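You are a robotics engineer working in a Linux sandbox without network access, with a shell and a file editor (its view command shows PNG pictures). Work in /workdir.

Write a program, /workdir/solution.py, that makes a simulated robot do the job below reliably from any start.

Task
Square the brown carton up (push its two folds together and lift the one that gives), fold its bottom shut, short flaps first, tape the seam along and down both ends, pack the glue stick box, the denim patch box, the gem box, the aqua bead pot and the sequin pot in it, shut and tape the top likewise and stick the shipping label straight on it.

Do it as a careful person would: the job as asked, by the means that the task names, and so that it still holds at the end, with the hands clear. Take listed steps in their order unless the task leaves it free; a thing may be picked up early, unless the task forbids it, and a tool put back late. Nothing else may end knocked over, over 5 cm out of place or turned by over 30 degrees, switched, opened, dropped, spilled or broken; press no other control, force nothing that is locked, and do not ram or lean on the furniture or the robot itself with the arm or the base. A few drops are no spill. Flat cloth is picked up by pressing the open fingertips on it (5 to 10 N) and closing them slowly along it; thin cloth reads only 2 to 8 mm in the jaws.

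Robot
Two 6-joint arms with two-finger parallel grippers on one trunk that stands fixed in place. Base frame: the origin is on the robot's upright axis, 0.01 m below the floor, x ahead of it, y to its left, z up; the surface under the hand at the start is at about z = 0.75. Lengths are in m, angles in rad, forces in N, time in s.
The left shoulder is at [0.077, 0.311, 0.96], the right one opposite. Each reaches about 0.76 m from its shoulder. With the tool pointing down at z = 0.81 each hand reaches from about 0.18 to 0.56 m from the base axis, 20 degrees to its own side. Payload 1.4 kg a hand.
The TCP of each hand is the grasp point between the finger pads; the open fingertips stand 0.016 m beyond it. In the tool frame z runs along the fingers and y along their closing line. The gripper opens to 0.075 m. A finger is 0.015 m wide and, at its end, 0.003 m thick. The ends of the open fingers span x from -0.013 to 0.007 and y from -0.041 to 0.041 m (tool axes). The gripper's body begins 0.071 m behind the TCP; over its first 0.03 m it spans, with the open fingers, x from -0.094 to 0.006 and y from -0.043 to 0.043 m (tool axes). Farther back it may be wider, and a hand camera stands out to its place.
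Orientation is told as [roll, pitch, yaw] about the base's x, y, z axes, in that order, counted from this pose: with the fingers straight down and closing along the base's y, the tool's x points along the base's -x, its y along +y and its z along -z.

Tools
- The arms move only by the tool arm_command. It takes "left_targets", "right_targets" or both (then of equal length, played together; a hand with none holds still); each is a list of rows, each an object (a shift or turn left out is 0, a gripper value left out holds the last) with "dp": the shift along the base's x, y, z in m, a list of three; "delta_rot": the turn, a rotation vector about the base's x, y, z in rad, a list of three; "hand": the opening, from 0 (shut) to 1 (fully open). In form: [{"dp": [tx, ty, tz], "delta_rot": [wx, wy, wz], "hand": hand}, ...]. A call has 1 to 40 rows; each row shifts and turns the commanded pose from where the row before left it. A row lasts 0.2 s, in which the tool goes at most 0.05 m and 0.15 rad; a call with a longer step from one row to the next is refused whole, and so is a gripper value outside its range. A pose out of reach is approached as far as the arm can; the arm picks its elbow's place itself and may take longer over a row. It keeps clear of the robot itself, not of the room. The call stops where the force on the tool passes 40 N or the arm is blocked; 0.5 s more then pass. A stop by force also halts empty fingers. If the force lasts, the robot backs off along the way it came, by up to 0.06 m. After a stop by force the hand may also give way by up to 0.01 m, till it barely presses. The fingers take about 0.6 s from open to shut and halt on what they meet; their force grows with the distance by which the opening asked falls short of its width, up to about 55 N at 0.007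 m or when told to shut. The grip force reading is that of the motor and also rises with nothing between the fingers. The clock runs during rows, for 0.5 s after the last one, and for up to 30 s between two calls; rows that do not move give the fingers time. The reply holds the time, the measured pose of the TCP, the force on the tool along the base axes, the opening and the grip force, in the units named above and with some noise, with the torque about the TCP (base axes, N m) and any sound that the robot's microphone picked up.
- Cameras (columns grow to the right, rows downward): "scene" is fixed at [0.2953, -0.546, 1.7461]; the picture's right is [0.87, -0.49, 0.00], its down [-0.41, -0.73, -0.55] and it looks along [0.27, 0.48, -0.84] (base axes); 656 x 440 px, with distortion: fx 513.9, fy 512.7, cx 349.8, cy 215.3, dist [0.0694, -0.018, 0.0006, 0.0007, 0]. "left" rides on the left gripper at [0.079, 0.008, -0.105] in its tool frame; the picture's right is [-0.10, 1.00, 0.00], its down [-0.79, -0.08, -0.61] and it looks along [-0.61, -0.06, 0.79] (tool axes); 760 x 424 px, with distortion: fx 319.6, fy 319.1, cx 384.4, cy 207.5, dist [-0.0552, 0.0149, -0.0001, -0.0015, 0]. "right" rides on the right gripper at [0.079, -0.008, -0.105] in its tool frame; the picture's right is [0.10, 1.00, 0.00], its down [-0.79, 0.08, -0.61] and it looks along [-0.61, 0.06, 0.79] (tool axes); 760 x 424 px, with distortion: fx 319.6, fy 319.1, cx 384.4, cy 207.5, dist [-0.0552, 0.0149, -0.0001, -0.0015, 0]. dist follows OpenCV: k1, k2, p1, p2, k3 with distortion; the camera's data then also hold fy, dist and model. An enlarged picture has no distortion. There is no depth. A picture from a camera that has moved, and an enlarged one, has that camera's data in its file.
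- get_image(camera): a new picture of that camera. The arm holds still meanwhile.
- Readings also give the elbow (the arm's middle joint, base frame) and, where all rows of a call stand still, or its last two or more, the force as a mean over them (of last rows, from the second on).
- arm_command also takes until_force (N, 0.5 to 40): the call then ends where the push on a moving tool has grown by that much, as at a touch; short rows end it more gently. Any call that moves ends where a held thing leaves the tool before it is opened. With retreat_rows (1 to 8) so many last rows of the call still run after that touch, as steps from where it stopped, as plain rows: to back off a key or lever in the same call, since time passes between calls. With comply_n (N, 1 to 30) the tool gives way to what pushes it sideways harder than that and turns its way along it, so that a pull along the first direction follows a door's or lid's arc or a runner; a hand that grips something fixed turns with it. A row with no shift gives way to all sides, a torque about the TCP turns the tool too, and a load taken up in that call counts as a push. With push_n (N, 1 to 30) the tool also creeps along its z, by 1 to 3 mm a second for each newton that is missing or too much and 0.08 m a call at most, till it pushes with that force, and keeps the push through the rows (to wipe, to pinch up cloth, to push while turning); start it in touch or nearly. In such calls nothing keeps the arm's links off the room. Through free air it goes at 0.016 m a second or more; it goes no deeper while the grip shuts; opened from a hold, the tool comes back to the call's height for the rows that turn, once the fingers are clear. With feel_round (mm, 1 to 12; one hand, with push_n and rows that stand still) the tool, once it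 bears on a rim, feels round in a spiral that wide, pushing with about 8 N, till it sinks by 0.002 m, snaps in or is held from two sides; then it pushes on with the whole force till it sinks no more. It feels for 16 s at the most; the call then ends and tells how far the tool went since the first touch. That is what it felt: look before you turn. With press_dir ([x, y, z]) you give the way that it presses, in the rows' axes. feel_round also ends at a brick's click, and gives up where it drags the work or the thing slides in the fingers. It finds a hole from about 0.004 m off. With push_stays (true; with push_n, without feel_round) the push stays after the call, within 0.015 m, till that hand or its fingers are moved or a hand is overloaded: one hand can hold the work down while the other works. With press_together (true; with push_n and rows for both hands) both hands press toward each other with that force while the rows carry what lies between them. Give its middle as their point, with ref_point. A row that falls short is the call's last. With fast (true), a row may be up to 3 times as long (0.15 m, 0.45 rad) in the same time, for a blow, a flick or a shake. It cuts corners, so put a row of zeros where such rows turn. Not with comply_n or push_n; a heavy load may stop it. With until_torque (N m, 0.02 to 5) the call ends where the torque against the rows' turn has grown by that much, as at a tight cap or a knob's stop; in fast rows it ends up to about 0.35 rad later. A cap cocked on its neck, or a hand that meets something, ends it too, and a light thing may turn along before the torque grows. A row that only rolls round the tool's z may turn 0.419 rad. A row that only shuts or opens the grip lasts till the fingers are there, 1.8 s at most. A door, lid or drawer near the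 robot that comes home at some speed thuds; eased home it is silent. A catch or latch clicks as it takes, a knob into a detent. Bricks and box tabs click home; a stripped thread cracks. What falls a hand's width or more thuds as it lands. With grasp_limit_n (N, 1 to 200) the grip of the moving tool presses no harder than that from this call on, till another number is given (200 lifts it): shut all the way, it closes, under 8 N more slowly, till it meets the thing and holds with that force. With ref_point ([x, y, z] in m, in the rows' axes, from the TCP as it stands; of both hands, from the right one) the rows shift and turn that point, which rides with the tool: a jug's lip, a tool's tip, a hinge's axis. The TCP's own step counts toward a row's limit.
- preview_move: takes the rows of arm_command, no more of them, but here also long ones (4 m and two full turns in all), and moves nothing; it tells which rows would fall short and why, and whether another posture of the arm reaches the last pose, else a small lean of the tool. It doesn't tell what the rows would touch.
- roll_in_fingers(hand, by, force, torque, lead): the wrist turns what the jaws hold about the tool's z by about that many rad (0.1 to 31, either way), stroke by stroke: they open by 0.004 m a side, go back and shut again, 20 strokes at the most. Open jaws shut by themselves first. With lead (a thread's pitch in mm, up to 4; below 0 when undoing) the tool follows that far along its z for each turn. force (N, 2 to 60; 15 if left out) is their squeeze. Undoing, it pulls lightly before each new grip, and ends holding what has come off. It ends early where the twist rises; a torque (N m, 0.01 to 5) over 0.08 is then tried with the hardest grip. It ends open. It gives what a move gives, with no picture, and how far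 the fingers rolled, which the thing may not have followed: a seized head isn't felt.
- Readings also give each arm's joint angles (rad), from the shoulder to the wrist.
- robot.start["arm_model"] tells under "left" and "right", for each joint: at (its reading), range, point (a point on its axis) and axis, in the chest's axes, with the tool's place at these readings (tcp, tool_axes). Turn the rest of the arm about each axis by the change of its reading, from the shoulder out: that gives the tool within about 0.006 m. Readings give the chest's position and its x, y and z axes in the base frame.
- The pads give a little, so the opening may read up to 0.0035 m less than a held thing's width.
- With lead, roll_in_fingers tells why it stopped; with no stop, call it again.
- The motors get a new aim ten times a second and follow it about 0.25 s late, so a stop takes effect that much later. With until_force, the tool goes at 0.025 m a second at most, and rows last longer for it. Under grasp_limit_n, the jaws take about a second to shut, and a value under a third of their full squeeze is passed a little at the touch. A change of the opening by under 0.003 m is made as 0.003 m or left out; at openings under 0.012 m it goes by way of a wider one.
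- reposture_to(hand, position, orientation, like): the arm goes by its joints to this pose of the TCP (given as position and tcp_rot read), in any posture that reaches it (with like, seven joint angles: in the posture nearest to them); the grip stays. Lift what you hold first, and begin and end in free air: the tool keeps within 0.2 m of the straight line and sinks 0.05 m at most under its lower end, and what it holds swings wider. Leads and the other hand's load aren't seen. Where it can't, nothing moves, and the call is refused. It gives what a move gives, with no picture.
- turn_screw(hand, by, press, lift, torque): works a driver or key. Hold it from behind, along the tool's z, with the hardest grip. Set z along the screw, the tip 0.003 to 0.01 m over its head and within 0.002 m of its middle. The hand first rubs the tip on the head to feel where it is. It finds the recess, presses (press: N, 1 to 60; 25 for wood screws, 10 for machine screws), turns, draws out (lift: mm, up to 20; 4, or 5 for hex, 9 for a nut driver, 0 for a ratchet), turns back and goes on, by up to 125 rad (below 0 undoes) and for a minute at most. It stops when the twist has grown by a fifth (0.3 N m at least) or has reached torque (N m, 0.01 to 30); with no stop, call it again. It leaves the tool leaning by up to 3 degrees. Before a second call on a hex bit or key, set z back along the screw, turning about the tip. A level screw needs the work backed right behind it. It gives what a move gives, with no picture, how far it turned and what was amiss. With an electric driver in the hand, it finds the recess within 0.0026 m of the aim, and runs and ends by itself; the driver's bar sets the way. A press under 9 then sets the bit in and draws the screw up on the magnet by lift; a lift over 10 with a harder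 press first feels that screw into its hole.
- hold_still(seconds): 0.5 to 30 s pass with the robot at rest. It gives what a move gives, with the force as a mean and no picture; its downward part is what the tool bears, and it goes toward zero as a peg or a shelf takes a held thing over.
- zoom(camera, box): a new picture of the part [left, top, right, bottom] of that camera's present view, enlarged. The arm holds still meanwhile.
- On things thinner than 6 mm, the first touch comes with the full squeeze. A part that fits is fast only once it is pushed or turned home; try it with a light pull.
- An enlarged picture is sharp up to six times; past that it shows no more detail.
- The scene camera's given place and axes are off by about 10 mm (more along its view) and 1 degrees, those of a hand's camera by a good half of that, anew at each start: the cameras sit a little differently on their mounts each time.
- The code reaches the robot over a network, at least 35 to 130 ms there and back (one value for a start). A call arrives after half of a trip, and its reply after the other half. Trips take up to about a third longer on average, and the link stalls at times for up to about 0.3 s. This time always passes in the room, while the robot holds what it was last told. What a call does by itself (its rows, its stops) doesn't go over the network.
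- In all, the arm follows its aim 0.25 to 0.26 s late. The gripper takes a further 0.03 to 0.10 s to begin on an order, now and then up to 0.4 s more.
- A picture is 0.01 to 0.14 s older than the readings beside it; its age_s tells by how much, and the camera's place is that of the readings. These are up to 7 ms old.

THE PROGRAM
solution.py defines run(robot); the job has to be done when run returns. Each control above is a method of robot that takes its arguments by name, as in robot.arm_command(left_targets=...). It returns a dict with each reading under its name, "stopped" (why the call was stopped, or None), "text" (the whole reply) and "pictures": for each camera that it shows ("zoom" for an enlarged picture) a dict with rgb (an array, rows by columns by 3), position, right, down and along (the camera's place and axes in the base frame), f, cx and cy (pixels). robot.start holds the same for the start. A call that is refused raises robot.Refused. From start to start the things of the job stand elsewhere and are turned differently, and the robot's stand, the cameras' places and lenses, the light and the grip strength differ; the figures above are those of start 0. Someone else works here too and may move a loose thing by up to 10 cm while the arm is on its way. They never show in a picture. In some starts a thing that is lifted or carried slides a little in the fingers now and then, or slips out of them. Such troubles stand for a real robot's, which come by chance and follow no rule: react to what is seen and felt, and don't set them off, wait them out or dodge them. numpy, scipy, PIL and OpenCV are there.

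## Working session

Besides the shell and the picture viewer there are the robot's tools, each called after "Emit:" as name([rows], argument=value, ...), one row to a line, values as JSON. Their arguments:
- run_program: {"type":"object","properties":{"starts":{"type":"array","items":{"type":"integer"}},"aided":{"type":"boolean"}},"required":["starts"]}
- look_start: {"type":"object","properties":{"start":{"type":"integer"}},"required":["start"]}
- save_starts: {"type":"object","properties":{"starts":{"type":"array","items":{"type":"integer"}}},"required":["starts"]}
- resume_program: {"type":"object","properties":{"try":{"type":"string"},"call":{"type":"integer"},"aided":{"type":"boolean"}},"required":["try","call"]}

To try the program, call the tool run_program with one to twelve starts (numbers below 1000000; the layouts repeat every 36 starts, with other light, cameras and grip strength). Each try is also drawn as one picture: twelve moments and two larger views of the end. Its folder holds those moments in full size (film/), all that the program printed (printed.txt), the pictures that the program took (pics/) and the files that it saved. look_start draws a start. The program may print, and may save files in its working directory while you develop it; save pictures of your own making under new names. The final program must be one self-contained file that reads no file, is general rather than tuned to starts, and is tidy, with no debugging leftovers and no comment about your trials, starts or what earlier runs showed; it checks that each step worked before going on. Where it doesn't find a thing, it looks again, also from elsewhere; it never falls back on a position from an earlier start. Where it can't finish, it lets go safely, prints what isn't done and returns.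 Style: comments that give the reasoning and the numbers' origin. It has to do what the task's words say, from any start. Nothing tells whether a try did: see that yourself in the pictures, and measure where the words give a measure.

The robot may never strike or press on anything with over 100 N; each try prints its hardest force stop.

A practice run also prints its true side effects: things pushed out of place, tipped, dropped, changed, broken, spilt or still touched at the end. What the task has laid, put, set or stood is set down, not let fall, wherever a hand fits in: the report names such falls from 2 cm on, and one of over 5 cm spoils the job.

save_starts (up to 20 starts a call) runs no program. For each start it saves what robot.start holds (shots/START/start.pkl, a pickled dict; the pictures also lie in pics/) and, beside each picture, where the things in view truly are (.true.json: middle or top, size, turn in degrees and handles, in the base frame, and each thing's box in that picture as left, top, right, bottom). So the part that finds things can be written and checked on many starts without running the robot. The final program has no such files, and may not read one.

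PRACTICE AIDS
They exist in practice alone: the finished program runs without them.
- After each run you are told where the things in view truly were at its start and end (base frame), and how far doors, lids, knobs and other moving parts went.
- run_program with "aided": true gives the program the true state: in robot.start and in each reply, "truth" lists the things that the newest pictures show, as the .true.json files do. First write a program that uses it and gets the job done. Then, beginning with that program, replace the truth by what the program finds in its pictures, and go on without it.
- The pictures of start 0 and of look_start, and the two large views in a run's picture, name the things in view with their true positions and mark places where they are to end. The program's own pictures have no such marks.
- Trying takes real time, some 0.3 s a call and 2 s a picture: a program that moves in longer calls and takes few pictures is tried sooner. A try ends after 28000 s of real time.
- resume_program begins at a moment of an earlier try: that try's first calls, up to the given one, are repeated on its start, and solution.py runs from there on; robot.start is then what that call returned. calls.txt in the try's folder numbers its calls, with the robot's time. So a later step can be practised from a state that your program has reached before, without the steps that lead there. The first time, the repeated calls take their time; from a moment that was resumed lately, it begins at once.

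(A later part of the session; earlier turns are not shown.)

```bash
cd /workdir && cat dev/k75_flaps.py dev/k80_tape.py
```

```text
# ----------------------------------------------------------------------------
# Folding the flaps
# ----------------------------------------------------------------------------
def plan_splay(bench):
    carton = bench.carton
    states = [carton] * 2 + [carton.changed(flaps={(TOP, SHORT_WALLS): angle * DEG}) for angle in (-18, -36, -54, -26, -26)]
    grips, cost = flap_grips(SHORT)
    off = vec(np.r_[0.04, np.zeros(len(states) - 2), 0.04], 0, 0)
    options = {side: (stacked([state.flap_frames()[TOP, wall] for state in states]) @ grips[:, None].shifted(off), cost)
               for side, wall in carton.left_to_right(SHORT_WALLS).items()}
    score, plan = bench.weigh(options, dict.fromkeys(SIDES, FLAP_OPENING), [state.boxes() for state in states])
    return score, (plan, states[-1])


def splay_flaps(bench):
    """Bend the short top flaps outward, each in one hand's jaws: the hand with its camera is nearly as long as the carton."""
    arms = bench.arms
    plan, splayed = approach(bench, CARTON, "bend the flaps out", lambda: [plan_splay(bench)], FLAP_OPENING)
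    grip_flaps(bench, plan)
    bench.carton = splayed
    arms.move({side: plan[side][2:-1] for side in SIDES}, speed=0.04)
    arms.stay(dict.fromkeys(SIDES, FLAP_OPENING), rows=1)
    arms.move(step_of(plan, -1), speed=0.1)
    find_carton(bench)


def two_tip_strokes(frames):
    """Ways for two open fingertips to follow a flap's outer face through its `frames`, and their costs."""
    first, last, twist, untwist, face = grid(np.arange(-60, 21, 10) * DEG, np.arange(0, 61, 10) * DEG,
                                             *[np.arange(-30, 31, 10) * DEG] * 2, (0, np.pi))
    share = np.linspace(0, 1, len(frames))
    lean, twist = [a[:, None] + (b - a)[:, None] * share for a, b in ((first, last), (twist, untwist))]
    tips = Pose(vec(0.069 - 0.03 * np.abs(twist), 0, -CARD / 2), rot(EZ, twist) @ rot(EY, lean) @ rot(EZ, face)[:, None])
    # Leaning more than 45 degrees away from the camera, the fingers would lie on their sloping edges.
    on_edge = excess(lean[:, -1] * np.cos(face), 35 * DEG, 10 * DEG)
    return frames @ tips @ Pose(-TIP), (1 - np.cos(lean) + 3 * twist**2).mean(-1) + on_edge


def one_tip_strokes(frames):
    """The same for shut fingertips, which may come from any side."""
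    follow = frames[-1].turn_to(frames) * vec(0, 0.3)[:, None, None, None]
    turned = (rot(follow) @ ATTITUDES[:, None]).reshape(-1, len(frames), 3, 3)
    strokes = Pose(frames @ (0.062, 0, -CARD / 2), turned) @ Pose(-TIP)
    return strokes, 1 - dot(turned[..., 2], frames.R[..., 2]).mean(-1)


# Folds of the short flaps: angle, strokes, opening and seconds of holding. An open tube would shear under
# single tips, so there two tips a side begin. To stay in, a flap has to be pushed far into the carton.
FIRST_FOLD = 75 * DEG, two_tip_strokes, 0.07, 0.5
DEEP_FOLD = 122 * DEG, one_tip_strokes, 0.0, 30


def plan_fold(bench, fold):
    angle, strokes, opening, _ = fold
    carton, end = bench.carton.sheared(np.pi / 2), bench.carton.up
    angles = np.linspace(carton.flaps[end, SHORT_WALLS], angle, 7)
    states = [carton.changed(flaps={(end, SHORT_WALLS): pair}) for pair in (angles[0] - 22 * DEG, *angles)]
    frames = {side: stacked([state.flap_frames()[end, wall] for state in states]) for side, wall in carton.left_to_right(SHORT_WALLS).items()}
    boxes = [state.boxes() for state in states[1:2] + states[1:]]
    score, plan = bench.weigh({side: strokes(frames[side]) for side in SIDES}, dict.fromkeys(SIDES, opening), boxes)
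    return score, (plan, frames, carton.changed(flaps={(end, SHORT_WALLS): 0.7 * angle}))


def fold_pair(bench, fold):
    """Fold both short flaps at once, so that the two pushes cancel and the carton stays where it is."""
    arms, (*_, opening, hold) = bench.arms, fold
    plan, frames, folded = approach(bench, CARTON, "fold the short flaps", lambda: [plan_fold(bench, fold)], opening)
    before, bench.carton = bench.carton, folded
    for k, force in enumerate((0, 2, 3, 4, 4.5, 5, 6), 1):  # a short flap's crease yields at 4.8 N
        arms.move(step_of(plan, k), speed=0.06, push={side: force * frames[side].R[k, :, 2] for side in SIDES})
    bench.wait(hold)
    arms.move({side: plan[side][-2:0:-1] for side in SIDES}, speed=0.1, push=dict.fromkeys(SIDES, ZERO))
    find_carton(bench, before)


def near_and_far(carton):
    return sorted(LONG_WALLS, key=lambda wall: -carton.walls().p[wall] @ carton.lid.R[:, 1])


def plan_tuck(bench):
    """The left jaws start the far long flap, while the right tip holds its short flap down: 10 degrees proud, it would jam."""
    end, wall, short = bench.carton.up, near_and_far(bench.carton)[1], bench.carton.left_to_right(SHORT_WALLS)[RIGHT]
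    carton = bench.carton.changed(flaps={(end, short): 95 * DEG})
    states = [carton] * 2 + [carton.changed(flaps={(end, wall): angle * DEG}) for angle in (18, 36)]
    grips, cost = flap_grips(LONG)
    off = vec(0.045, 0, 0, 0)
    folds = stacked([state.flap_frames()[end, wall] for state in states]) @ grips[:, None].shifted(vec(off, 0, 0))
    across, attitude = grid((-0.04, -0.025, 0.025, 0.04), range(len(ATTITUDES)))
    tips = carton.flap_frames()[end, short] @ vec(0.052, across[:, None], -CARD / 2 - off)
    holds = Pose(tips, ATTITUDES[attitude, None]) @ Pose(-TIP)
    score, plan = bench.weigh({LEFT: (folds, cost), RIGHT: (holds, 0.3 * tilt(ATTITUDES[attitude]) ** 2)},
                              {LEFT: 0.02, RIGHT: 0}, [state.boxes() for state in states])
    return score, (plan, states[-1])


def shut_flap(bench, wall, side):
    """Push a long flap shut and keep it pressed down. The other hand has hold of the carton and pushes back."""
    arms, carton, end, brace = bench.arms, bench.carton, bench.carton.up, OTHER[side]
    angles = np.linspace(carton.flaps[end, wall], 89 * DEG, 7)
    states = [carton.changed(flaps={(end, wall): angle}) for angle in np.r_[angles[0] - 25 * DEG, angles]]
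    frames = stacked([state.flap_frames()[end, wall] for state in states])
    plan = bench.choose("shut a long flap", {side: one_tip_strokes(frames)}, {side: 0}, [state.boxes() for state in states[1:2] + states[1:]])
    bench.travel(step_of(plan, 0), {side: 0})
    for k, force in enumerate((0, 6, 7, 7, 7, 7, 7), 1):  # a long flap's crease yields at 7 N
        push = force * frames.R[k, :, 2]
        arms.move(step_of(plan, k), speed=0.05, push={side: push, brace: (*-0.8 * push[:2], arms.push[brace][2])})
    arms.stay(push={side: -HOLD_FORCE * EZ}, rows=3)
    bench.carton = states[-1]


def fold_long_flaps(bench):
    arms, end = bench.arms, bench.carton.up
    plan, tucked = approach(bench, CARTON, "fold a long flap", lambda: [plan_tuck(bench)], {LEFT: FLAP_OPENING, RIGHT: 0})
    before, (near, far) = bench.carton, near_and_far(bench.carton)
    arms.move({RIGHT: plan[RIGHT][1]}, speed=0.05, push={RIGHT: -1.5 * EZ})
    grip_flaps(bench, {LEFT: plan[LEFT]})
    arms.move({LEFT: plan[LEFT][2:]}, speed=0.04, push={LEFT: -3 * EZ})
    arms.move({RIGHT: plan[RIGHT][0]}, speed=0.1, push={RIGHT: ZERO})
    bench.carton = tucked
    shut_flap(bench, near, RIGHT)
    arms.move({LEFT: plan[LEFT][2]}, speed=0.05, push={LEFT: ZERO})
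    arms.stay({LEFT: FLAP_OPENING}, rows=1)
    arms.move({LEFT: plan[LEFT][2].shifted(0.04 * EZ)}, speed=0.1)
    bench.carton = bench.carton.changed(flaps={(end, far): 16 * DEG})
    shut_flap(bench, far, LEFT)
    bench.wait(20)
    bench.carton = before.changed(flaps={(end, LONG_WALLS): 53 * DEG})
    arms.move({side: arms.aim[side].shifted(0.065 * EZ - 0.03 * before.walls().R[wall, :, 2])
               for side, wall in zip(SIDES, (far, near))}, speed=0.06, push=dict.fromkeys(SIDES, ZERO))
    find_carton(bench, before)


# ----------------------------------------------------------------------------
# The tape gun
# ----------------------------------------------------------------------------
HANDLE_WIDTH, HANDLE_OPENING = 0.022, 0.05
# For taping the hand has to hold the gun the other way round than it can take it from where it lies.
CARRY_GRIP = Pose((-0.09, -0.027, 0.024), down(0, 25 * DEG))
TAPING_GRIP = Pose((-0.08, -0.027, 0.024), down(np.pi, 0))


def take_gun(bench, grip):
    plan, = approach(bench, GUN, "take the tape gun", lambda: [(0, ({RIGHT: bench.places[GUN] @ grip @ Pose(vec(0, 0, (-0.06, 0)))},))], HANDLE_OPENING)
    bench.take(RIGHT, GUN, plan[RIGHT][1], HANDLE_WIDTH, 200)
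    check_gun_in_hand(bench)


def check_gun_in_hand(bench):
    """See how the gun sits. The pads fix it across the handle, but it may slide and swing between them."""
    bench.check_hold(RIGHT)
    (_, pose, origin), (parts, inside, outside, _) = bench.held[RIGHT], LOOKS[GUN]
    views, hand = bench.views(RIGHT), bench.arms.pose(RIGHT)
    x, quality = fit_outline(views, lambda x: hand @ nudge(x) @ pose @ parts, (0.01, 0.002, 0.006, 0.02, 0.1, 0.02), inside, outside, reaches=(40, 20, 10, 5, 5))
    if quality > GOOD_FIT:
        bench.note_hold(RIGHT, GUN, nudge(x) @ pose, origin)


def park_gun(bench):
    """Lay the gun crosswise at the right, out of the way and where the hand can take it either way round."""
    x, y, yaw = grid(np.arange(0.3, 0.53, 0.02), np.arange(-0.6, -0.35, 0.02), np.arange(-180, 180, 10) * DEG)
    places = planar(x, y, bench.table, yaw) @ Pose(-TAPING_GRIP.p * (1, 1, 0))
    points, others = places[:, None] @ GUN_SHAPE.balls()[:, :3], bench.supposing(places={k: p for k, p in bench.places.items() if k != GUN})
    cost = (((x - 0.39) / 0.1) ** 2 + excess(points[..., 1].max(-1), -0.45, 0.08) + crowding(others, points, 0.06)
            + excess(bench.carton.boxes().distance(points).min(-1), 0.1, -0.04) + footing(bench, places @ GUN_CENTRE + 0.03 * EX))
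    grips = stacked([CARRY_GRIP, TAPING_GRIP])
    plan = others.choose("park the tape gun", {RIGHT: (places[:, None] @ grips, cost)}, {RIGHT: HANDLE_OPENING})
    take_gun(bench, CARRY_GRIP)
    bench.gun_home = bench.gun_home or [bench.held[RIGHT][2]]
    bench.set_down(RIGHT, plan[RIGHT][0] @ CARRY_GRIP.inv())


def return_gun(bench):
    home, = bench.gun_home
    take_gun(bench, CARRY_GRIP)
    bench.set_down(RIGHT, home)
    has_moved(bench, GUN, [RIGHT])
    require((home.gap(bench.places[GUN]) < (0.02, 0.15)).all(), "the tape gun is not back in its place")


def gun_on_lid(x, z, lean):
    return Pose(vec(x, 0, z), rot(-EY, lean) @ axes(EY, -EZ)) @ Pose(-ROLLER)


# The roller's way in the lid's frame: x, z, lean of the gun in degrees, and push along x and z.
END = LONG / 2 + CARD + ROLLER_RADIUS
ROLL_FORCE, HOLD_FORCE = 5.0, 12.0
UP_FIRST_END = [(-END - 0.035, -0.048, 40, 0, 0), (-END - 0.004, -0.05, 40, 0, 0), (-END, -0.052, 40, ROLL_FORCE, 0),
                (-END, -0.006, 40, ROLL_FORCE, 0), (-END, -0.006, 40, 0, 0), (-END + 0.002, 0.014, 25, 0, 0)]
FIRST_HALF = [(-0.116, 0.014, 10, 0, 0), (-0.114, 0.0125, 10, 0, -ROLL_FORCE), (-0.015, 0.0125, 10, 0, -ROLL_FORCE)]
SECOND_HALF = [(0.05, 0.0125, 10, 0, -ROLL_FORCE), (0.118, 0.0125, 0, 0, -ROLL_FORCE), (0.118, 0.0125, 0, 0, 0)]
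DOWN_LAST_END = [(END + 0.006, 0.016, -30, 0, 0), (END + 0.008, -0.012, -54, 0, 0), (END, -0.012, -54, 0, 0),
                 (END, -0.012, -54, -ROLL_FORCE, 0), (END, -0.062, -54, -ROLL_FORCE, 0)]
CUT = [(END, -0.07, -50, -2, 0), (END + 0.006, -0.07, -22, -2, 0)]
CLEAR = [(END + 0.03, -0.06, -22, 0, 0), (END + 0.03, 0.045, -12, 0, 0), (0.0, 0.05, 15, 0, 0)]


def gun_stroke(bench, way):
    x, z, lean = np.transpose(way)[:3]
    return bench.carton.lid @ gun_on_lid(x, z, lean * DEG) @ bench.held[RIGHT][1].inv()


def roll_tape(bench, way):
    for pose, (*_, along, up) in zip(gun_stroke(bench, way), way):
        bench.arms.move({RIGHT: pose}, speed=0.025 if along or up else 0.05, push={RIGHT: bench.carton.lid.R @ (along, 0, up)})
        bench.check_hold(RIGHT)


def plan_beside_gun(bench, way, holds, cost, opening):
    """The best of the left hand's `holds` on the lid (poses of its fingertips) while the gun goes its `way`."""
    gun = gun_stroke(bench, way[:1] + way)
    strokes = bench.carton.lid @ holds[:, None].shifted(vec(0, 0, np.r_[0.05, np.zeros(len(way))])) @ Pose(-TIP)
    return bench.weigh({RIGHT: (gun[None], 0), LEFT: (strokes, cost)}, {LEFT: opening, RIGHT: HANDLE_WIDTH})


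def plan_straddle(bench):
    lean, twist, face = grid(np.arange(0, 60, 5) * DEG, np.arange(-20, 21, 10) * DEG, (0, np.pi))
    holds = Pose((0.06, 0, 0), rot(EZ, twist) @ rot(EY, lean) @ rot(EZ, face) @ TOOL_DOWN)
    return plan_beside_gun(bench, FIRST_HALF, holds, (lean - 0.5) ** 2 + twist**2, FULL_OPENING)


def plan_pin(bench):
    x, attitude = grid((0.0, 0.05, 0.08, 0.105), range(len(ATTITUDES)))
    holds = Pose(vec(x, -0.066, 0), ATTITUDES[attitude])
    return plan_beside_gun(bench, SECOND_HALF[-1:] + DOWN_LAST_END[::2] + CUT[1:] + CLEAR[:2], holds, 0.5 * tilt(holds.R) ** 2, 0)


def as_taping(bench):
    """The bench as it will be, with the flaps down and the gun in the hand."""
    held = {RIGHT: (GUN, TAPING_GRIP.inv(), None), **bench.held}
    return bench.supposing(carton=bench.carton.changed(flaps={bench.carton.up: np.pi / 2}), held=held,
                           load={LEFT: NO_BALLS, RIGHT: GUN_SHAPE.at(held[RIGHT][1]).balls()},
                           places={name: place for name, place in bench.places.items() if name != GUN})


def rate_taping(bench):
    bench = as_taping(bench)
    first_end = bench.weigh({RIGHT: (gun_stroke(bench, UP_FIRST_END)[None], 0)}, {RIGHT: HANDLE_WIDTH}, alone=True)
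    return first_end[0] + plan_straddle(bench)[0] + plan_pin(bench)[0]


def tape_seam(bench):
    """Up the right end, along the seam and down the left end, while the left hand holds the flaps down and steadies the carton."""
    arms = bench.arms
    take_gun(bench, TAPING_GRIP)

    def plans():
        (score, hold), (more, pin) = plan_straddle(as_taping(bench)), plan_pin(as_taping(bench))
        return [(score + more, ({RIGHT: gun_stroke(bench, UP_FIRST_END), LEFT: hold[LEFT].shifted(0.02 * EZ)}, hold[LEFT], pin[LEFT]))]

    _, hold, pin = approach(bench, CARTON, "tape the seam", plans, {LEFT: FULL_OPENING})
    check_gun_in_hand(bench)
    ajar, shut = bench.carton, as_taping(bench).carton
    arms.move({LEFT: hold[1]}, speed=0.05, push={LEFT: -HOLD_FORCE * EZ})
    bench.carton = shut
    roll_tape(bench, UP_FIRST_END + FIRST_HALF)
    arms.stay(push={LEFT: ZERO}, rows=2)
    arms.move({LEFT: hold[0]})
    bench.rest(LEFT)
    roll_tape(bench, SECOND_HALF)
    bench.travel({LEFT: pin[0]}, {LEFT: 0})
    arms.move({LEFT: pin[1]}, speed=0.05)
    arms.stay(push={LEFT: -HOLD_FORCE * EZ})
    roll_tape(bench, DOWN_LAST_END + CUT + CLEAR[:2])
    arms.stay(push={LEFT: ZERO}, rows=2)
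    arms.move({LEFT: pin[0]})
    bench.rest(LEFT)
    roll_tape(bench, CLEAR[2:])
    bench.set_down(RIGHT, bench.held[RIGHT][2])
    find_carton(bench, ajar)


def tape_holds(bench):
    """Whether the flaps are down and the tape shows along the seam and down both ends."""
    lid = bench.carton.lid
    views = bench.look(lid.p - 0.02 * EZ, {LEFT: lid.R @ (1, 0.2, 0.7), RIGHT: lid.R @ (-1, 0.2, 0.7)}, 0.33)
    return (bench.carton.flaps[bench.carton.up] == np.pi / 2).all()
```

```bash
cd /workdir && cat dev/k85_pack.py dev/k90_label.py dev/k95_main.py
```

```text
# ----------------------------------------------------------------------------
# Packing
# ----------------------------------------------------------------------------
ITEM_GRIP = 12.0
# Two rows along the carton. The fingers' roots leave no room to set anything nearer to a long wall.
SLOTS = {"glue stick box": (0.05, 0.037), "denim patch box": (0.059, -0.033), "gem box": (-0.057, 0.036),
         "aqua bead pot": (-0.086, -0.034), "sequin pot": (-0.027, -0.034)}


def carton_floor(bench):
    return Pose(vec(*bench.carton.lid.p[:2], bench.table + 2 * CARD), bench.carton.lid.R)


def plan_packing(bench, name):
    long, wide, high = ITEM_SIZES[name]
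    floor = carton_floor(bench)
    turn, lean, roll, along = grid(np.arange(0, 360, 15 if long == wide else 180) * DEG, np.arange(-20, 41, 5) * DEG,
                                   np.arange(-18, 19, 3) * DEG, np.unique(np.linspace(-1, 1, 5) * max(long / 2 - 0.025, 0)))
    grip = Pose(vec(along, 0, max(0.02, high - 0.012)), down(0, lean))
    opening = min(wide + 0.026, FULL_OPENING)
    raised = np.maximum(TIP[2] + 0.002 + opening / 2 * np.abs(np.sin(roll)) - grip.p[:, 2], 0)
    pick = bench.places[name] @ Pose(vec(0, 0, raised), rot(EZ, turn)) @ grip.turned(roll[:, None] * EX)
    x, y = SLOTS[name]
    # On the way in, hand and camera keep to the middle; up there the arm reaches only with a leaning hand.
    entry = [floor @ Pose(vec(-0.09 * np.sin(a), 0, z), down(np.pi, a)) for a, z in ((np.maximum(lean, 0.55), 0.215), (np.maximum(lean, 0.2), 0.11))]
    put = floor @ planar(x, 0.3 * y, raised, np.pi) @ grip
    steps = [pick.shifted(0.05 * EZ), pick, *entry, put.shifted(0.045 * EZ), put]
    strokes = Pose(np.stack([step.p for step in steps], 1), np.stack([step.R for step in steps], 1))
    cost = (roll / 0.2) ** 2 + (along / 0.04) ** 2 + lean**2
    score, plan = bench.weigh({LEFT: (strokes, cost)}, {LEFT: opening - 0.02}, touched=(name, BOARD), alone=True)
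    return score, (plan,)


def draw_nearer(bench, name):
    """Drag a thing that is too far to grip toward the left arm, with a fingertip pressed on it."""
    def plans():
        place, (long, wide, high) = bench.places[name], ITEM_SIZES[name]
        toward = unit((ARM_ROOT[LEFT] - place.p) * (1, 1, 0))
        tips = place @ vec(0, 0, high) + np.outer((0, 0, 0.07, 0.07), toward) + np.outer((0.04, 0, 0, 0.04), EZ)
        score, plan = bench.weigh({LEFT: (Pose(tips, ATTITUDES[:, None]) @ Pose(-TIP), tilt(ATTITUDES) ** 2)}, {LEFT: 0}, touched=(name, BOARD), alone=True)
        return [(score, (plan,))]

    stroke = approach(bench, name, f"reach the {name}", plans, 0)[0][LEFT]
    bench.arms.settle(LEFT)
    bench.arms.move({LEFT: stroke[1]}, speed=0.04, push={LEFT: -3 * EZ})
    bench.arms.move({LEFT: stroke[2]}, speed=0.04)
    bench.arms.move({LEFT: stroke[3]}, speed=0.06, push={LEFT: ZERO})
    find(bench, name, stroke[2].p)


def pack_item(bench, name):
    arms, wide = bench.arms, ITEM_SIZES[name][1]
    stroke = approach(bench, name, f"pack the {name}", lambda: [plan_packing(bench, name)], min(wide + 0.026, FULL_OPENING))[0][LEFT]
    y, floor = SLOTS[name][1], carton_floor(bench)
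    inside = [stroke[3], *stroke[4:].shifted(0.7 * y * floor.R[:, 1]).turned(3 * DEG * np.sign(y) * floor.R[:, 0])]
    bench.take(LEFT, name, stroke[1], wide - 0.001, ITEM_GRIP)
    bench.travel({LEFT: stroke[2]})
    arms.move({LEFT: inside[:-1]}, speed=0.06)
    arms.settle(LEFT, tolerance=0.003, tries=2)
    arms.move({LEFT: inside[-1]}, speed=0.04)
    bench.check_hold(LEFT)
    arms.stay({LEFT: wide + 0.008}, rows=1)
    bench.packed.append(bench.forget_hold(LEFT))
    arms.move({LEFT: inside[1::-1] + [stroke[2]]}, speed=0.08)
    find_carton(bench)


def rate_packing(bench):
    """The two widest things, as if they lay within easy reach, stand for all."""
    handy = planar(0.42, 0.38, bench.table + 0.05, np.pi / 2)
    return plan_splay(bench)[0] + sum(plan_packing(bench.supposing(places={name: handy}), name)[0] for name in ("denim patch box", "aqua bead pot"))


def pack(bench):
    if not bench.packed:
        bring_carton(bench, TOP, rate_packing, lambda x, y, yaw: ((x - 0.42) / 0.05) ** 2 + (y / 0.08) ** 2 + ((yaw - 40) / 30) ** 2)
    if bench.carton.flaps[TOP, SHORT_WALLS].max() > -12 * DEG:
        splay_flaps(bench)
    for _ in range(len(SLOTS) + 3):
        scores = {name: plan_packing(bench, name)[0] for name in SLOTS if name in bench.places}
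        if not scores:
            break
        name = min(scores, key=scores.get)
        if scores[name] > 8 and length((bench.places[name].p - ARM_ROOT[LEFT])[:2]) > 0.5:
            draw_nearer(bench, name)
        else:
            pack_item(bench, name)
    bench.look(carton_floor(bench).p, {RIGHT: EZ}, 0.36)
    require(len(bench.packed) == len(SLOTS), "not all things are in the carton")


# ----------------------------------------------------------------------------
# The label
# ----------------------------------------------------------------------------
LABEL_OPENING, LABEL_GRIP, LABEL_PRESS = 0.025, 25.0, 6.0
LABEL_BITE = 0.014  # so far the jaws reach over the 0.024 that stand out from the feeder
LABEL_HANG = LABEL_LONG - LABEL_BITE
# The label droops from the jaws. It lands on its far edge, and the jaws come down round that edge by these angles.
LAYING = vec(45, 32, 20, 10, 4) * DEG


def laying_stroke(goal, tips):
    """The fingertips' poses `tips` on the label, led to where the label lies at `goal`, and then drawn off it."""
    arc = vec(LABEL_HANG * (1 - 0.99 * np.cos(LAYING)), 0, 0.99 * LABEL_HANG * np.sin(LAYING))
    off = np.r_[np.zeros(len(arc)), 1][:, None] * (0.008 * EZ - 0.03 * tips.R[..., None, :, 2])
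    return goal @ Pose(tips.p[..., None, :] + np.vstack([arc, arc[-1]]) + off, (rot(EY, 20 * DEG) @ tips.R)[..., None, :, :]) @ Pose(-TIP)


def plan_label(bench, goal):
    slant, face = grid(np.arange(-50, 51, 5) * DEG, (-1, 1))
    tips = Pose(vec(LABEL_BITE - LABEL_LONG / 2, -0.022 * np.sin(slant), 0), rot(EZ, slant) @ axes(EX, face[:, None] * EY))
    pitched = Pose(tips.p, rot(EY, 15 * DEG) @ tips.R)[:, None].shifted([(-0.04, 0, 0.004), ZERO, (-0.015, 0, 0.075)])
    taking, laying = bench.places[FEEDER] @ LABEL_ON_FEEDER @ pitched @ Pose(-TIP), laying_stroke(goal, tips)
    strokes = Pose(np.hstack([taking.p, laying.p]), np.hstack([taking.R, laying.R]))
    score, plan = bench.weigh({RIGHT: (strokes, 2 * slant**2)}, {RIGHT: 0.012}, touched=(FEEDER,), alone=True)
    return score, (plan, goal)


def take_label(bench):
    """Pinch the label off its feeder. Returns the stroke that lays it lengthwise on a long flap, clear of the seam, and its place there."""
    arms = bench.arms
    label = bench.places[FEEDER] @ LABEL_ON_FEEDER
    views = sum((bench.look(label.p, {RIGHT: label.R @ eye}, 0.24) for eye in ((-0.7, 0.7, 1), (-0.7, -0.7, 1), (-1, 0, 0.5))), [])
    place, quality = fit_place(views, LOOKS[FEEDER][0], bench.places[FEEDER], *LOOKS[FEEDER][1:3], height=0.004)
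    if quality < GOOD_FIT:
        find(bench, FEEDER, label.p)
        raise Failed("the label was not where it had been seen")
    bench.places[FEEDER] = place
    goals = [bench.carton.lid @ planar(0, y, 0, turn) for y in (-0.044, 0.044) for turn in (0, np.pi)]
    plan, goal = bench.decide("stick the label on", [plan_label(bench, goal) for goal in goals])
    stroke = plan[RIGHT]
    bench.travel({RIGHT: stroke[0]}, {RIGHT: LABEL_OPENING})
    arms.move({RIGHT: stroke[0].toward(stroke[1], 0.5)}, speed=0.04)
    arms.settle(RIGHT)
    arms.move({RIGHT: stroke[1]}, speed=0.03)
    arms.settle(RIGHT, tries=2)
    arms.stay({RIGHT: 0}, rows=1, grasp_limit_n=LABEL_GRIP)
    slipped = stroke[1].inv() @ arms.pose(RIGHT)
    arms.move({RIGHT: stroke[2]}, speed=0.04)
    hanging = Boxes.spanning((-0.04, 0.05, -0.035, 0.035, -0.004, 0.004)).at(Pose(R=rot(EY, 25 * DEG)).shifted(-0.02 * EZ))
    bench.load[RIGHT] = hanging.at(stroke[1].inv() @ place @ LABEL_ON_FEEDER).balls()
    return stroke[3:] @ Pose(slipped.p * (1, 0, 1)), goal


def plan_dabs(bench, spots, opening):
    """Left-hand poses over and on each of the spots in turn."""
    tips = np.repeat(spots, 2, 0) + np.resize([0.012 * EZ, ZERO], (2 * len(spots), 3))
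    cost = tilt(ATTITUDES) ** 2 + (opening > 0) * 100 * (ATTITUDES[:, 2, 1] ** 2 + (ATTITUDES[..., 1] @ bench.carton.lid.R[:, 0]) ** 2)
    return bench.choose("press the label on", {LEFT: (Pose(tips, ATTITUDES[:, None]) @ Pose(-TIP), cost)}, {LEFT: opening})[LEFT]


def dab(bench, stroke):
    """Press spot by spot, since rubbing would drag the carton along. The last press stays."""
    for k in range(0, len(stroke), 2):
        bench.arms.move({LEFT: stroke[max(k - 2, 0):k + 1:2]}, speed=0.06, push={LEFT: ZERO})
        bench.arms.move({LEFT: stroke[k + 1]}, speed=0.02, push={LEFT: -LABEL_PRESS * EZ})


def stick_label(bench):
    arms = bench.arms
    bench.rest(LEFT)
    stroke, goal = take_label(bench)
    bench.travel({RIGHT: stroke[0]})
    arms.settle(RIGHT)
    bench.look(goal.p + 0.04 * EZ, {LEFT: goal.R @ (0.6, 0, 1)}, 0.26)
    arms.move({RIGHT: stroke[1:-1]}, speed=0.03)
    bench.load[RIGHT] = NO_BALLS
    hold = plan_dabs(bench, goal @ vec((0.042, 0.018, -0.006), 0, 0), 0)
    bench.travel({LEFT: hold[0].shifted(0.03 * EZ)}, {LEFT: 0})
    dab(bench, hold)
    # The glue clings to the lower finger, which is drawn out from under the label while that is held.
    arms.move({RIGHT: stroke[-2].shifted(0.004 * EZ)}, {RIGHT: 0.012}, speed=0.01)
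    arms.move({RIGHT: stroke[-1]}, speed=0.02)
    arms.move({LEFT: hold[-2].shifted(0.03 * EZ)}, speed=0.06, push={LEFT: ZERO})
    bench.rest(RIGHT)
    for opening in (0.016, 0.054):
        dabs = plan_dabs(bench, goal @ vec(np.linspace(0.046, -0.046, 5), 0, 0), opening)
        bench.travel({LEFT: dabs[0].shifted(0.02 * EZ)}, {LEFT: opening})
        dab(bench, dabs)
        arms.move({LEFT: dabs[-2].shifted(0.02 * EZ)}, speed=0.06, push={LEFT: ZERO})
    find_carton(bench)


# ----------------------------------------------------------------------------
# The job
# ----------------------------------------------------------------------------
def bring_to_taping(bench, end):
    """The left hand fits beside the gun only with the seam at a slant, which grows with the carton's place to the left."""
    bring_carton(bench, end, lambda there: rate_taping(there) + plan_tuck(there.supposing(carton=there.carton.changed(flaps={(end, SHORT_WALLS): 1.5})))[0],
                 lambda x, y, yaw: ((x - 0.46) / 0.03) ** 2 + ((y + 0.02) / 0.06) ** 2 + ((yaw - 42 - 110 * y) / 7) ** 2)


def fold_short_flaps(bench, end):
    if end == TOP:
        bring_to_taping(bench, TOP)
    elif bench.carton.flaps[BOTTOM, SHORT_WALLS].min() < 30 * DEG:
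        bring_carton(bench, BOTTOM, lambda there: plan_fold(there, FIRST_FOLD)[0], lambda x, y, yaw: ((x - 0.44) / 0.04) ** 2 + (y / 0.06) ** 2 + (yaw / 12) ** 2)
        fold_pair(bench, FIRST_FOLD)
        require(bench.carton.flaps[BOTTOM, SHORT_WALLS].min() > 30 * DEG, "a short flap stayed up")
    fold_pair(bench, DEEP_FOLD)
    require(bench.carton.flaps[end, SHORT_WALLS].min() > 70 * DEG, "a short flap sprang back")


def shut_long_flaps(bench, end):
    bring_to_taping(bench, end)
    fold_long_flaps(bench)
    require(bench.carton.flaps[end, LONG_WALLS].min() > 40 * DEG, "a long flap stayed up")


def tape(bench):
    tape_seam(bench)
    require(tape_holds(bench), "the tape does not hold all along")


JOB = [("finding the things", survey), ("laying the tape gun ready", park_gun), ("squaring the carton up", square_up),
       ("folding the short bottom flaps", lambda bench: fold_short_flaps(bench, BOTTOM)),
       ("folding the long bottom flaps", lambda bench: shut_long_flaps(bench, BOTTOM)),
       ("taping the bottom", tape), ("turning the carton over", roll_over), ("packing", pack),
       ("folding the short top flaps", lambda bench: fold_short_flaps(bench, TOP)),
       ("folding the long top flaps", lambda bench: shut_long_flaps(bench, TOP)),
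       ("taping the top", tape), ("sticking the label on", stick_label), ("putting the tape gun back", return_gun)]
```

```bash
cd /workdir && cat dev/devlib.py dev/e1.py dev/build.py dev/B dev/L dev/S dev/dry.py dev/sim.py dev/stubs.py dev/off.py dev/ed.py
```

```text
# ---- dev harness ----
import pickle, time, json, traceback
np.set_printoptions(precision=3, suppress=True, linewidth=220)
CACHED = False; VIEWLOG = []; TAG = ['']
_LOG = open('log.txt', 'w')
def log(*a):
    print(*a, file=_LOG); _LOG.flush()
_SKIP = ('left_', 'right_', 'chest', 't:', 'left joints allow', 'right joints allow', 'taken', 'stops so far')
class Spy:
    saved = None
    def __init__(self, robot, n0=0):
        self._r = robot; self.start = robot.start; self.Refused = robot.Refused; self.n = n0
        self._c = None; self.wall = 2; self.truth = {}; self.arms = None; self.hist = []; self.seen = set(); self.state_fn = None; self.states = {}
        self._note(robot.start)
    def _note(self, r):
        self.seen = set()
        for t in r.get('truth') or []:
            self.truth[t['name']] = t; self.seen.add(t['name'])
    @property
    def table(self): return np.mean([self.truth[k]['foot_top_z'][0] for k in ('order board', 'label feeder') if k in self.truth] or [TABLE])
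    def carton(self):
        T = self.truth
        s = ''
        if 'brown carton' in self.seen:
            c = T['brown carton']; s = f"C{c['centre']} y{c['yaw']:.0f} t{c['tilt']}"
        elif 'brown carton inside' in self.seen:
            c = T['brown carton inside']; s = f"I{c['top']} y{c['yaw']:.0f}"
        wall = None
        for k in sorted(self.seen):
            if 'now' in T[k]:
                if k.endswith('wall'): wall = 180 - T[k]['now'] if 'back' in k else T[k]['now']
                elif abs(T[k]['now']) > 2.9: s += ' ' + ''.join(w[0] for w in k.split()[2:4]) + f"={T[k]['now']:.0f}"
        if wall is not None: s += f' W={wall:.1f}'; self.wall = wall
        return s
    def __getattr__(self, name):
        f = getattr(self._r, name)
        def g(**k):
            if self.state_fn: self.states[self.n] = self.state_fn()
            r = f(**k); self.n += 1; self._note(r)
            rec = {a: b for a, b in r.items() if a != 'pictures'}; rec['n'] = self.n; rec['call'] = name
            if self.arms:
                rec['aim'] = {s: (p.p, p.R) for s, p in self.arms.aim.items()}; rec['sent'] = {s: (p.p, p.R) for s, p in self.arms.sent.items()}
                rec['push'] = dict(self.arms.push); rec['wanted'] = dict(self.arms.wanted); rec['going'] = dict(self.arms.going); rec['trim'] = dict(self.arms.trim); rec['offset'] = dict(self.arms.offset); rec['width'] = dict(self.arms.width); rec['point'] = dict(self.arms.point); rec['burden'] = dict(self.arms.burden); rec['root'] = dict(ROOT_SHIFT)
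            self.hist.append(rec)
            s = f"#{self.n} {name[:4]}"
            if name in ('get_image', 'zoom'):
                c = self.carton()
                if c == self._c or not c: return r
                s += ' ' + k['camera'] + ' ' + c; self._c = c
            if 'left_position' in r:
                s += f" t={r['t']}"
                for side in SIDES:
                    if side + '_targets' in k or k.get('hand') == side or name == 'hold_still':
                        P = read_pose(r, side)
                        if self.arms:
                            keep = self.arms.reply; self.arms.reply = r; P = self.arms.pose(side); self.arms.reply = keep
                        s += f" | {side[0].upper()}{P.p}"
                        if self.arms:
                            A = self.arms.aim[side]
                            s += f" e{np.round((P.p - A.p) * 1000).astype(int)} r{np.round(rotvec(P.R @ A.R.T) / DEG).astype(int)}"
                        s += f" F{np.round(r.get(side + '_mean force', r[side + '_ft_force'])).astype(int)} w{r[side + '_gripper_width'] * 1000:.1f}"
                c = self.carton()
                if c != getattr(self, '_c', None): s += ' ' + c
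                self._c = c
            ex = [l for l in r['text'].split('\n') if not l.startswith(_SKIP) and 'times; it has' not in l]
            if ex: s += '  !! ' + ' / '.join(ex)
            log(s)
            return r
        return g
    def save(self):
        if self.state_fn: self.states[self.n] = self.state_fn()
        pickle.dump(self.hist, open('hist.pkl', 'wb')); pickle.dump(self.states, open('states.pkl', 'wb')); pickle.dump(VIEWLOG, open('views.pkl', 'wb'))

def true_flat(robot):
    """frame: x toward top flaps, y to left; origin at left fold, on the table"""
    c = robot.truth['brown carton inside']
    return planar(*c['top'][:2], robot.table, (c['yaw'] + 90) * DEG) @ Pose((0.0448, 0.12, 0))
WALLN = ('front', 'right', 'back', 'left')
def true_carton(robot, guess=None):
    T = robot.truth
    if guess is None: guess = Carton(true_flat(robot) @ Pose((0, -0.12, CARD)))
    def make(x): return Carton(Pose(guess.pose.p + x[:3], rot(x[3:6]) @ guess.pose.R), guess.corner + x[6], flaps)
    flaps = guess.flaps.copy()
    for e, en in enumerate(('bottom', 'top')):
        for w, wn in enumerate(WALLN):
            if f'brown carton {wn} {en} flap' in robot.seen: flaps[e, w] = T[f'brown carton {wn} {en} flap']['now'] * DEG
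    names = ['brown carton'] + [f'brown carton {w} wall' for w in WALLN[1:]] + [f'brown carton {w} {e} flap' for e in ('bottom', 'top') for w in WALLN]
    def f(x):
        c = make(x); p = c.boxes().pose.p
        r = [p[i] - T[n]['centre'] for i, n in enumerate(names) if n in robot.seen]
        if 'brown carton inside' in robot.seen: r.append(c.pose @ (-0.0448, 0, 0.085) - T['brown carton inside']['top'])
        return np.r_[np.ravel(r), x * 0.002]
    o = least_squares(f, np.zeros(7))
    if np.abs(o.fun).max() > 0.003: log('true_carton residual', np.abs(o.fun).max())
    return make(o.x)
def true_gun(robot):
    t = robot.truth['red tape gun']
    return planar(*t['handles'][0][:2], robot.table, t['yaw'] * DEG) @ Pose((0.129, 0.027, 0))
OFFSETS = {28: {'left': [1.51, 0.02, 0.05, -2.63, 1.3, -3.61], 'right': [-0.57, 0.18, 0.1, -0.55, 1.24, 2.26]}, 35: {'left': [-0.66, 0.1, 0.13, 3.26, 0.83, 0.87], 'right': [-0.1, -0.04, 0.42, 0.59, -3.59, -0.52]}}
def peek(robot, at, size=0.3):
    """zoom the scene camera on a place"""
    c = SCENE0 or robot.start['pictures']['scene']
    d = np.asarray(at) - c['position']; z = d @ c['along']
    u, v = c['cx'] + c['f'] * (d @ c['right']) / z, c['cy'] + c['f'] * (d @ c['down']) / z
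    h = c['f'] * size / z
    return robot.zoom(camera='scene', box=[int(max(0, u - h)), int(max(0, v - h * .67)), int(min(656, u + h)), int(min(440, v + h * .67))])

def run(robot):
    t0 = time.time()
    spy = Spy(robot, RESUME_N)
    arms = Arms(spy) if 'left_position' in spy.start else None
    if RESUME:
        h = pickle.loads(RESUME)
        spy.start = {**h['reply'], **spy.start}
        spy.truth = {**h['truth'], **spy.truth}; ROOT_SHIFT.update(h.get('root', {}))
        arms = Arms(spy)
        arms.aim = {s: Pose(*a) for s, a in h['aim'].items()}
        arms.sent = {s: Pose(*a) for s, a in h['sent'].items()}; arms.going = h['going']; arms.push = h['push']; arms.wanted = h['wanted']; arms.trim = h['trim']; arms.offset = h['offset']; arms.width = h['width']; arms.point = h.get('point', arms.point); arms.burden = h.get('burden', arms.burden)
        if h['reply'].get('stopped'): [arms.resync(s) for s in SIDES]
        spy.saved = h.get('state')
    spy.arms = arms
    if START in OFFSETS and not RESUME and CACHED:
        arms.offset = {s: np.array(OFFSETS[START][s]) * DEG for s in SIDES}; [arms.resync(s) for s in SIDES]
    try:
        experiment(spy, arms)
    except Exception:
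        log(traceback.format_exc()); print([l.strip()[:150] for l in traceback.format_exc().split('\n') if l.strip() and '^^' not in l and 'File' not in l][2:][-4:])
    spy.save()
    log('real time', round(time.time() - t0))

def describe(R):
    return f"z{np.round(R[:,2],2)} cam{np.round(R[:,0],2)}"
CAM = {LEFT: (vec(0.079, 0.008, -0.105), axes(vec(-0.61, -0.06, 0.79), vec(-0.1, 1, 0))), RIGHT: (vec(0.079, -0.008, -0.105), axes(vec(-0.61, 0.06, 0.79), vec(0.1, 1, 0)))}
def hand_peek(robot, A, side, at, size=0.08):
    d = (A.pose(side) @ Pose(*CAM[side])).inv() @ at
    u, v, h = 380 + 320 * d[0] / d[2], 212 + 320 * d[1] / d[2], 320 * size / abs(d[2])
    u, v = np.clip(u, 20, 740), np.clip(v, 20, 404)
    return robot.zoom(camera=side, box=[int(max(0, u - h)), int(max(0, v - h * .56)), int(min(760, u + h)), int(min(424, v + h * .56))])

ISDRY = 'DRY' in globals()
def plain(o):
    if type(o).__name__ in ('Pose', 'Boxes', 'Carton', 'Mount', 'Lens'): return ('OBJ', type(o).__name__, plain(vars(o)))
    if isinstance(o, dict): return {k: plain(v) for k, v in o.items()}
    if isinstance(o, (list, tuple)): return type(o)(plain(v) for v in o)
    if isinstance(o, np.ndarray): return np.array(o)
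    return o
def unplain(o):
    if isinstance(o, tuple) and len(o) == 3 and isinstance(o[0], str) and o[0] == 'OBJ':
        x = object.__new__(globals()[o[1]]); vars(x).update(unplain(o[2])); return x
    if isinstance(o, dict): return {k: unplain(v) for k, v in o.items()}
    if isinstance(o, (list, tuple)): return type(o)(unplain(v) for v in o)
    return o
def true_place(robot, name):
    T = robot.truth; z = robot.table
    if name == GUN: return true_gun(robot)
    if name == FEEDER: t = T['shipping label']; return planar(*t['centre'][:2], z, (t['yaw'] + 90) * DEG) @ Pose((0.027, 0, 0))
    if name == BOARD:
        if 'order board' in T: t = T['order board']; return planar(*t['centre'][:2], z, (t['yaw'] + 90) * DEG)
        return planar(*np.mean([KNOWN[n]['centre'][:2] for n in ('denim patch box', 'gem box') if n in KNOWN], 0), z, (KNOWN['glue stick box']['yaw'] + 90) * DEG)
    t = T[name]; return planar(*t['centre'][:2], t['foot_top_z'][0], t['yaw'] * DEG)
class DevBench(Bench):
    def __init__(self, robot, arms):
        if getattr(robot, 'saved', None): self.robot = robot; vars(self).update(unplain(robot.saved))
        else: Bench.__init__(self, robot)
        self.arms = arms
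        robot.state_fn = lambda: plain({k: v for k, v in vars(self).items() if k not in ('robot', 'arms', 'eyes')})
    def view(self, side):
        v = Bench.view(self, side); r = self.robot
        VIEWLOG.append(dict(n=r.n, tag=TAG[0], side=side, q=v.joints[side], pose=plain(v.pose), truth={k: r.truth[k] for k in r.seen}, opening={s: self.arms.opening(s) for s in SIDES}, other=self.arms.joints(OTHER[side])))
        return v
    def take_truth(self):
            robot = self.robot
            self.table = robot.table
            self.places = {n: true_place(robot, n) for n in SHAPES if n in robot.truth or n in (FEEDER, BOARD) or (n == GUN and 'red tape gun' in robot.truth)}
            x = robot.truth['shipping label']['centre'][0]
            self.clutter = Boxes.spanning((x + 0.04, x + 0.3, -0.2, 0.3, self.table, self.table + 0.27))
            robot.seen = set(robot.truth); self.carton = true_carton(robot)
    def decide(self, what, plans):
        log('>', what, 'scores', sorted(round(float(p[0]), 2) for p in plans)[:3])
        plan = Bench.decide(self, what, plans)
        for side, s in (plan if isinstance(plan, dict) else plan[0]).items(): log('>    ', side, 'margin', margin(side, s).min().round(2), describe(s.R[0]), '->', describe(s.R[-1]))
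        return plan
    def see_carton(self, size=0.28):
        if ISDRY: return
        peek(self.robot, self.carton.middle.p, size)
        was = self.carton; self.carton = true_carton(self.robot, was); d = was.middle.inv() @ self.carton.middle
        log('  carton', self.carton.middle.p, 'moved', np.round(1000 * (self.carton.middle.p - was.middle.p)), np.round(was.middle.turn_to(self.carton.middle) / DEG), 'corner', round(self.carton.corner / DEG, 1), np.round(self.carton.flaps / DEG).astype(int).tolist())
def standing(x, y, yaw, up):
    """middle pose; yaw = heading of the long side's normal"""
    return Pose((x, y, 0), rot(EZ, yaw) @ rot(EY, np.pi / 2 if up == BOTTOM else -np.pi / 2))
def experiment(robot,A):
    b=DevBench(robot,A); t=time.time()
    V,pts=calibrate(b)
    log('>',len(pts),{s:(A.offset[s]/DEG).round(2).tolist() for s in SIDES},[(b.mount_errors[s].p*1000).round(1) for s in SIDES])
    pickle.dump(pts,open('points.pkl','wb'))
    b.wait(0.5)
    import os; log('> cpus',os.cpu_count(),time.process_time())
import sys,glob,pickle,json,os
exp=sys.argv[1]
src=''.join(open(f).read() for f in sorted(glob.glob('/workdir/dev/k[0-9]*.py')))
res=None;n=0;sc=None
START=int(sys.argv[2]); KNOWN={}
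for f in glob.glob(f'/workdir/shots/{START%36}/pics/*.true.json'):
    d=json.load(open(f))
    for t in (d if isinstance(d,list) else d.get('things',d)): KNOWN[t['name']]=t
for f in glob.glob(f'/workdir/runs/019_start{START}/hist.pkl'):
    for h in pickle.load(open(f,'rb')):
        for t in h.get('truth') or []: KNOWN[t['name']]=t
TABLE=KNOWN['glue stick box']['foot_top_z'][0]-0.008
if len(sys.argv)>3:
    d=glob.glob(f'/workdir/runs/{int(sys.argv[3]):03d}_start{START}*')[0]; n=int(sys.argv[4])
    H=[h for h in pickle.load(open(d+'/hist.pkl','rb')) if h['n']<=n]
    truth={}
    for h in H:
        for t in h.get('truth') or []: truth[t['name']]=t
    rep=[h for h in H if 'left_position' in h][-1]
    st=pickle.load(open(d+'/states.pkl','rb')).get(n)
    res=pickle.dumps({**{k:H[-1][k] for k in ('aim','sent','going','trim','push','wanted','offset','width','point','burden','root') if k in H[-1]},'reply':rep,'truth':truth,'state':st})
    s=int(os.path.basename(d).split('start')[1].split('_')[0])
    f=d+'/pics/000_scene.json'
    sc=json.load(open(f if os.path.exists(f) else f'/workdir/shots/{s}/pics/000_scene.json'))
    print('resume',os.path.basename(d),n)
src+=f"\nRESUME={res!r}\nRESUME_N={n}\nSCENE0={sc!r}\nSTART={START}\nKNOWN={KNOWN!r}\nTABLE={TABLE}\n"+open('/workdir/dev/devlib.py').read()+'\n'+''.join(open('/workdir/dev/'+e).read() for e in exp.split(','))
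open('/workdir/solution.py','w').write(src)
compile(src,'solution.py','exec')
#!/bin/bash
# B exp start   |  B exp start runnumber call
cd /workdir; python3 dev/build.py $1 $2 $3 $4 && python3 dev/dry.py $2
#!/bin/bash
# show logs of newest run(s) + montage of the last (or S=start)
cd /workdir; n=$(ls runs | tail -1 | cut -c1-3); for d in $(ls -d runs/${n}_start${S:-*}); do echo $d; cut -c1-${W:-330} $d/log.txt | grep -E "${G:-.}" | tail -${N:-60} | sed -E "s/ arm_ t=[0-9.]+//; s/ +/ /g; s/\[ /[/g; s/ (bb|fb|lb|rb)=90//g; s/ t90//; s/ W=90\.[0-9]//"; done; python3 dev/mont.py $(basename $d) "${1:-}" ${2:-3} ${3:-520}
#!/bin/bash
# S first,last layouts...   (two processes)
export OMP_NUM_THREADS=1 OPENBLAS_NUM_THREADS=1; r=$1; shift
echo "$@" | tr ' ' '\n' | xargs -P2 -n1 python3 /workdir/dev/sim.py $r 2>&1 | tee /tmp/sim.txt | sort -n -s
# offline dry run of solution.py with an ideal robot (reach check only)
import sys,os,pickle,json,glob,tempfile
import numpy as np
from scipy.spatial.transform import Rotation
start=int(sys.argv[1])%36
src=open('/workdir/solution.py').read()
os.chdir(tempfile.mkdtemp())
G={'DRY':True}
exec(compile(src,'solution.py','exec'),G)
st=pickle.load(open(f'/workdir/shots/{start}/start.pkl','rb'))
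truth={}
for f in glob.glob(f'/workdir/shots/{start}/pics/*.true.json'):
    d=json.load(open(f))
    for t in (d if isinstance(d,list) else d.get('things',d)): truth[t['name']]=t
class Fake:
    class Refused(Exception): pass
    def __init__(s):
        s.start=dict(st); s.start['truth']=list(truth.values()); s.r=dict(s.start); s.r['text']=''; s.r['stopped']=None
        s.P={k:G['read_pose'](st,k) for k in G['SIDES']}; s.worst=(9,)
        if G.get('RESUME'):
            h=pickle.loads(G['RESUME']); s.P={k:G['Pose'](*v) for k,v in h['sent'].items()}
            s.start={'pictures':st['pictures'],**h['reply'],'truth':list(h['truth'].values())}; s.r={**s.start,'text':'','stopped':None}
        s.n=0
    def arm_command(s,**k):
        s.n+=1
        for side in G['SIDES']:
            for row in k.get(side+'_targets',[]):
                P=s.P[side]; s.P[side]=G['Pose'](P.p+row['dp'],G['rot'](row['delta_rot'])@P.R)
                if 'hand' in row: s.r[side+'_gripper_width']=row['hand']*.075
                m=G['margin'](side,s.P[side])
                if m<s.worst[0]: s.worst=(round(m,3),s.n,side,np.round(s.P[side].p,3))
            s.r[side+'_position']=list(s.P[side].p); s.r[side+'_tcp_rot']=list(Rotation.from_matrix(s.P[side].R@G['TOOL_DOWN']).as_euler('xyz'))
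        return dict(s.r)
    def reposture_to(s,**k): return dict(s.r)
    def preview_move(s,**k): return {"text":""}
    def hold_still(s,**k): s.n+=1; return dict(s.r)
    def get_image(s,camera): s.n+=1; return {'text':'','pictures':st['pictures']}
    def zoom(s,camera,box): s.n+=1; return {'text':'','pictures':{'zoom':st['pictures'][camera]}}
G['Arms'].pose=lambda self,side: self.aim[side] if side in self.aim else G['read_pose'](self.reply,side)
F=Fake(); G['run'](F); print(''.join(l for l in open('log.txt') if l.startswith('>')),end=''); print('dry calls',F.n,'worst margin',F.worst)
# kinematic dry run of the whole job over layouts: sim.py first,last layouts...
exec(open('/workdir/dev/vw.py').read())
import traceback
class KinArms(Arms):
    def __init__(s):
        s.aim=dict(REST); s.width=dict.fromkeys(SIDES,0.); s.push={k:np.zeros(6) for k in SIDES}; s.point={}; s.burden={}; s.t=0; s.worst=9; s.reply={}
    def play(s,paths,widths=None,push=None,**o):
        s.width.update(widths or {})
        for k,p in paths.items(): s.aim[k]=p[len(p)-1]; s.worst=min(s.worst,min(margin(k,x) for x in p))
        s.t+=0.6+0.2*max(map(len,paths.values()))
    def pose(s,k): return s.aim[k]
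    def opening(s,k): return max(s.width[k],0.016)
    def force(s,k): return ZERO
class KinBench(Bench):
    def __init__(s): pass
    def wait(s,t): s.arms.t+=t
    def views(s,*k): s.arms.t+=2*len(k); return []
    def decide(s,what,plans):
        sc=min(p[0] for p in plans)
        if not what.startswith('look') or sc>6: OUT.append(f"{'-'.join(w[:5] for w in what.split() if w not in('the','a','carton'))}:{sc:.1f}"+'!'*int(sc>4))
        return Bench.decide(s,what,plans)
def require(c,t):
    if 'room' in t and not c: raise Failed(t)
def find_carton(b,*a): return []
def has_moved(*a): return False
def find(b,name,near): b.places[name]=Pose(vec(*(b.arms.aim[LEFT]@TIP)[:2],b.places[name].p[2]),b.places[name].R)
def check_gun_in_hand(b): pass
def fit_place(v,parts,near,*a,**k): return near,1
def fit_outline(v,m,spread,*a,**k): return np.zeros(len(spread)),1
exec(open('/workdir/dev/stubs.py').read())
def kin(s):
    b=KinBench(); vars(b).update(vars(layout(0))); vars(b).update(vars(layout(s))); b.arms=KinArms(); b.held={}; b.gun_home=None; b.packed=[]; b.mount_errors=dict.fromkeys(SIDES,Pose())
    if GUN not in b.places: c=b.carton.pose.p; b.places[GUN]=planar(c[0]+0.04,c[1]-0.41,b.table,0)
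    return b
if __name__=='__main__':
  a,z=map(int,sys.argv[1].split(','))
  for s in map(int,sys.argv[2:]):
    b=kin(s); OUT=[]; t=time.time()
    try:
        for k,(what,step) in list(enumerate(JOB))[1:z+1]:
            if k==a: OUT=[]
            step(b); m=b.carton.middle.p
            OUT.append(f'({m[0]:.2f},{m[1]:.2f},{b.carton.lid.yaw/DEG-90:.0f})'*(k in(3,4,7,9))+f'm{b.arms.worst:.2f}!'*int(b.arms.worst<0.02)+'|'); b.arms.worst=9
    except Failed as e: OUT.append(f'FAILED {e}')
    print(s,' '.join(OUT),f'T{b.arms.t:.0f} cpu{time.time()-t:.0f}',flush=True)
exec(open('/workdir/dev/util.py').read())
class FakeArms:
    aim=dict(REST); width={s:0.0 for s in SIDES}
def bench0(table=0.74):
    b=object.__new__(Bench); b.arms=FakeArms(); b.table=table; b.places={}; b.clutter=Boxes(); b.load={s:NO_BALLS for s in SIDES}; return b
def put(b,x,y,R,flaps=np.zeros((2,4))):
    c=Carton(Pose(),np.pi/2,flaps); c=c.changed(Pose((x,y,0),R)@c.middle.inv())
    b.carton=c.changed(c.pose.shifted((b.table-c.boxes().corners()[...,2].min())*EZ)); return b.carton
def standR(yaw,up): return rot(EZ,yaw*DEG)@rot(EY,np.pi/2 if up==BOTTOM else -np.pi/2)
def known(s):
    K={}
    for f in glob.glob(f'/workdir/shots/{s%36}/pics/*.true.json'):
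        d=json.load(open(f))
        for t in (d if isinstance(d,list) else d.get('things',d)): K[t['name']]=t
    return K
def layout(s):
    """bench with the survey's result (0..11) or built from the truth"""
    b=bench0(); f=f'/workdir/dev/cal/bench{s}.pkl'
    if os.path.exists(f): vars(b).update(unplain(pickle.load(open(f,'rb')))); return b
    global KNOWN; KNOWN=K=known(s); z=K['shipping label']['centre'][2]-0.075; r=TR(K,z); b.table=z
    b.places={n:true_place(r,n) for n in SHAPES if n in K or n in(FEEDER,BOARD) or (n==GUN and 'red tape gun' in K)}
    b.carton=Carton(true_flat(r)@Pose((0,-0.12,CARD))); b.edge=planar(b.carton.boxes().corners()[...,0].min()-0.02,0,z,0)
    return b
def edit(f,*pairs):
    import glob
    f,=glob.glob('/workdir/dev/'+f+'*.py') if not f.endswith('.py') else ['/workdir/dev/'+f]
    s=open(f).read()
    for a,b in pairs:
        if isinstance(a,tuple):
            i=s.index(a[0]); j=s.index(a[1],i+1) if a[1] else len(s); s=s[:i]+b+s[j:]
        else:
            assert s.count(a)==1,(f,a,s.count(a)); s=s.replace(a,b)
    open(f,'w').write(s)
```

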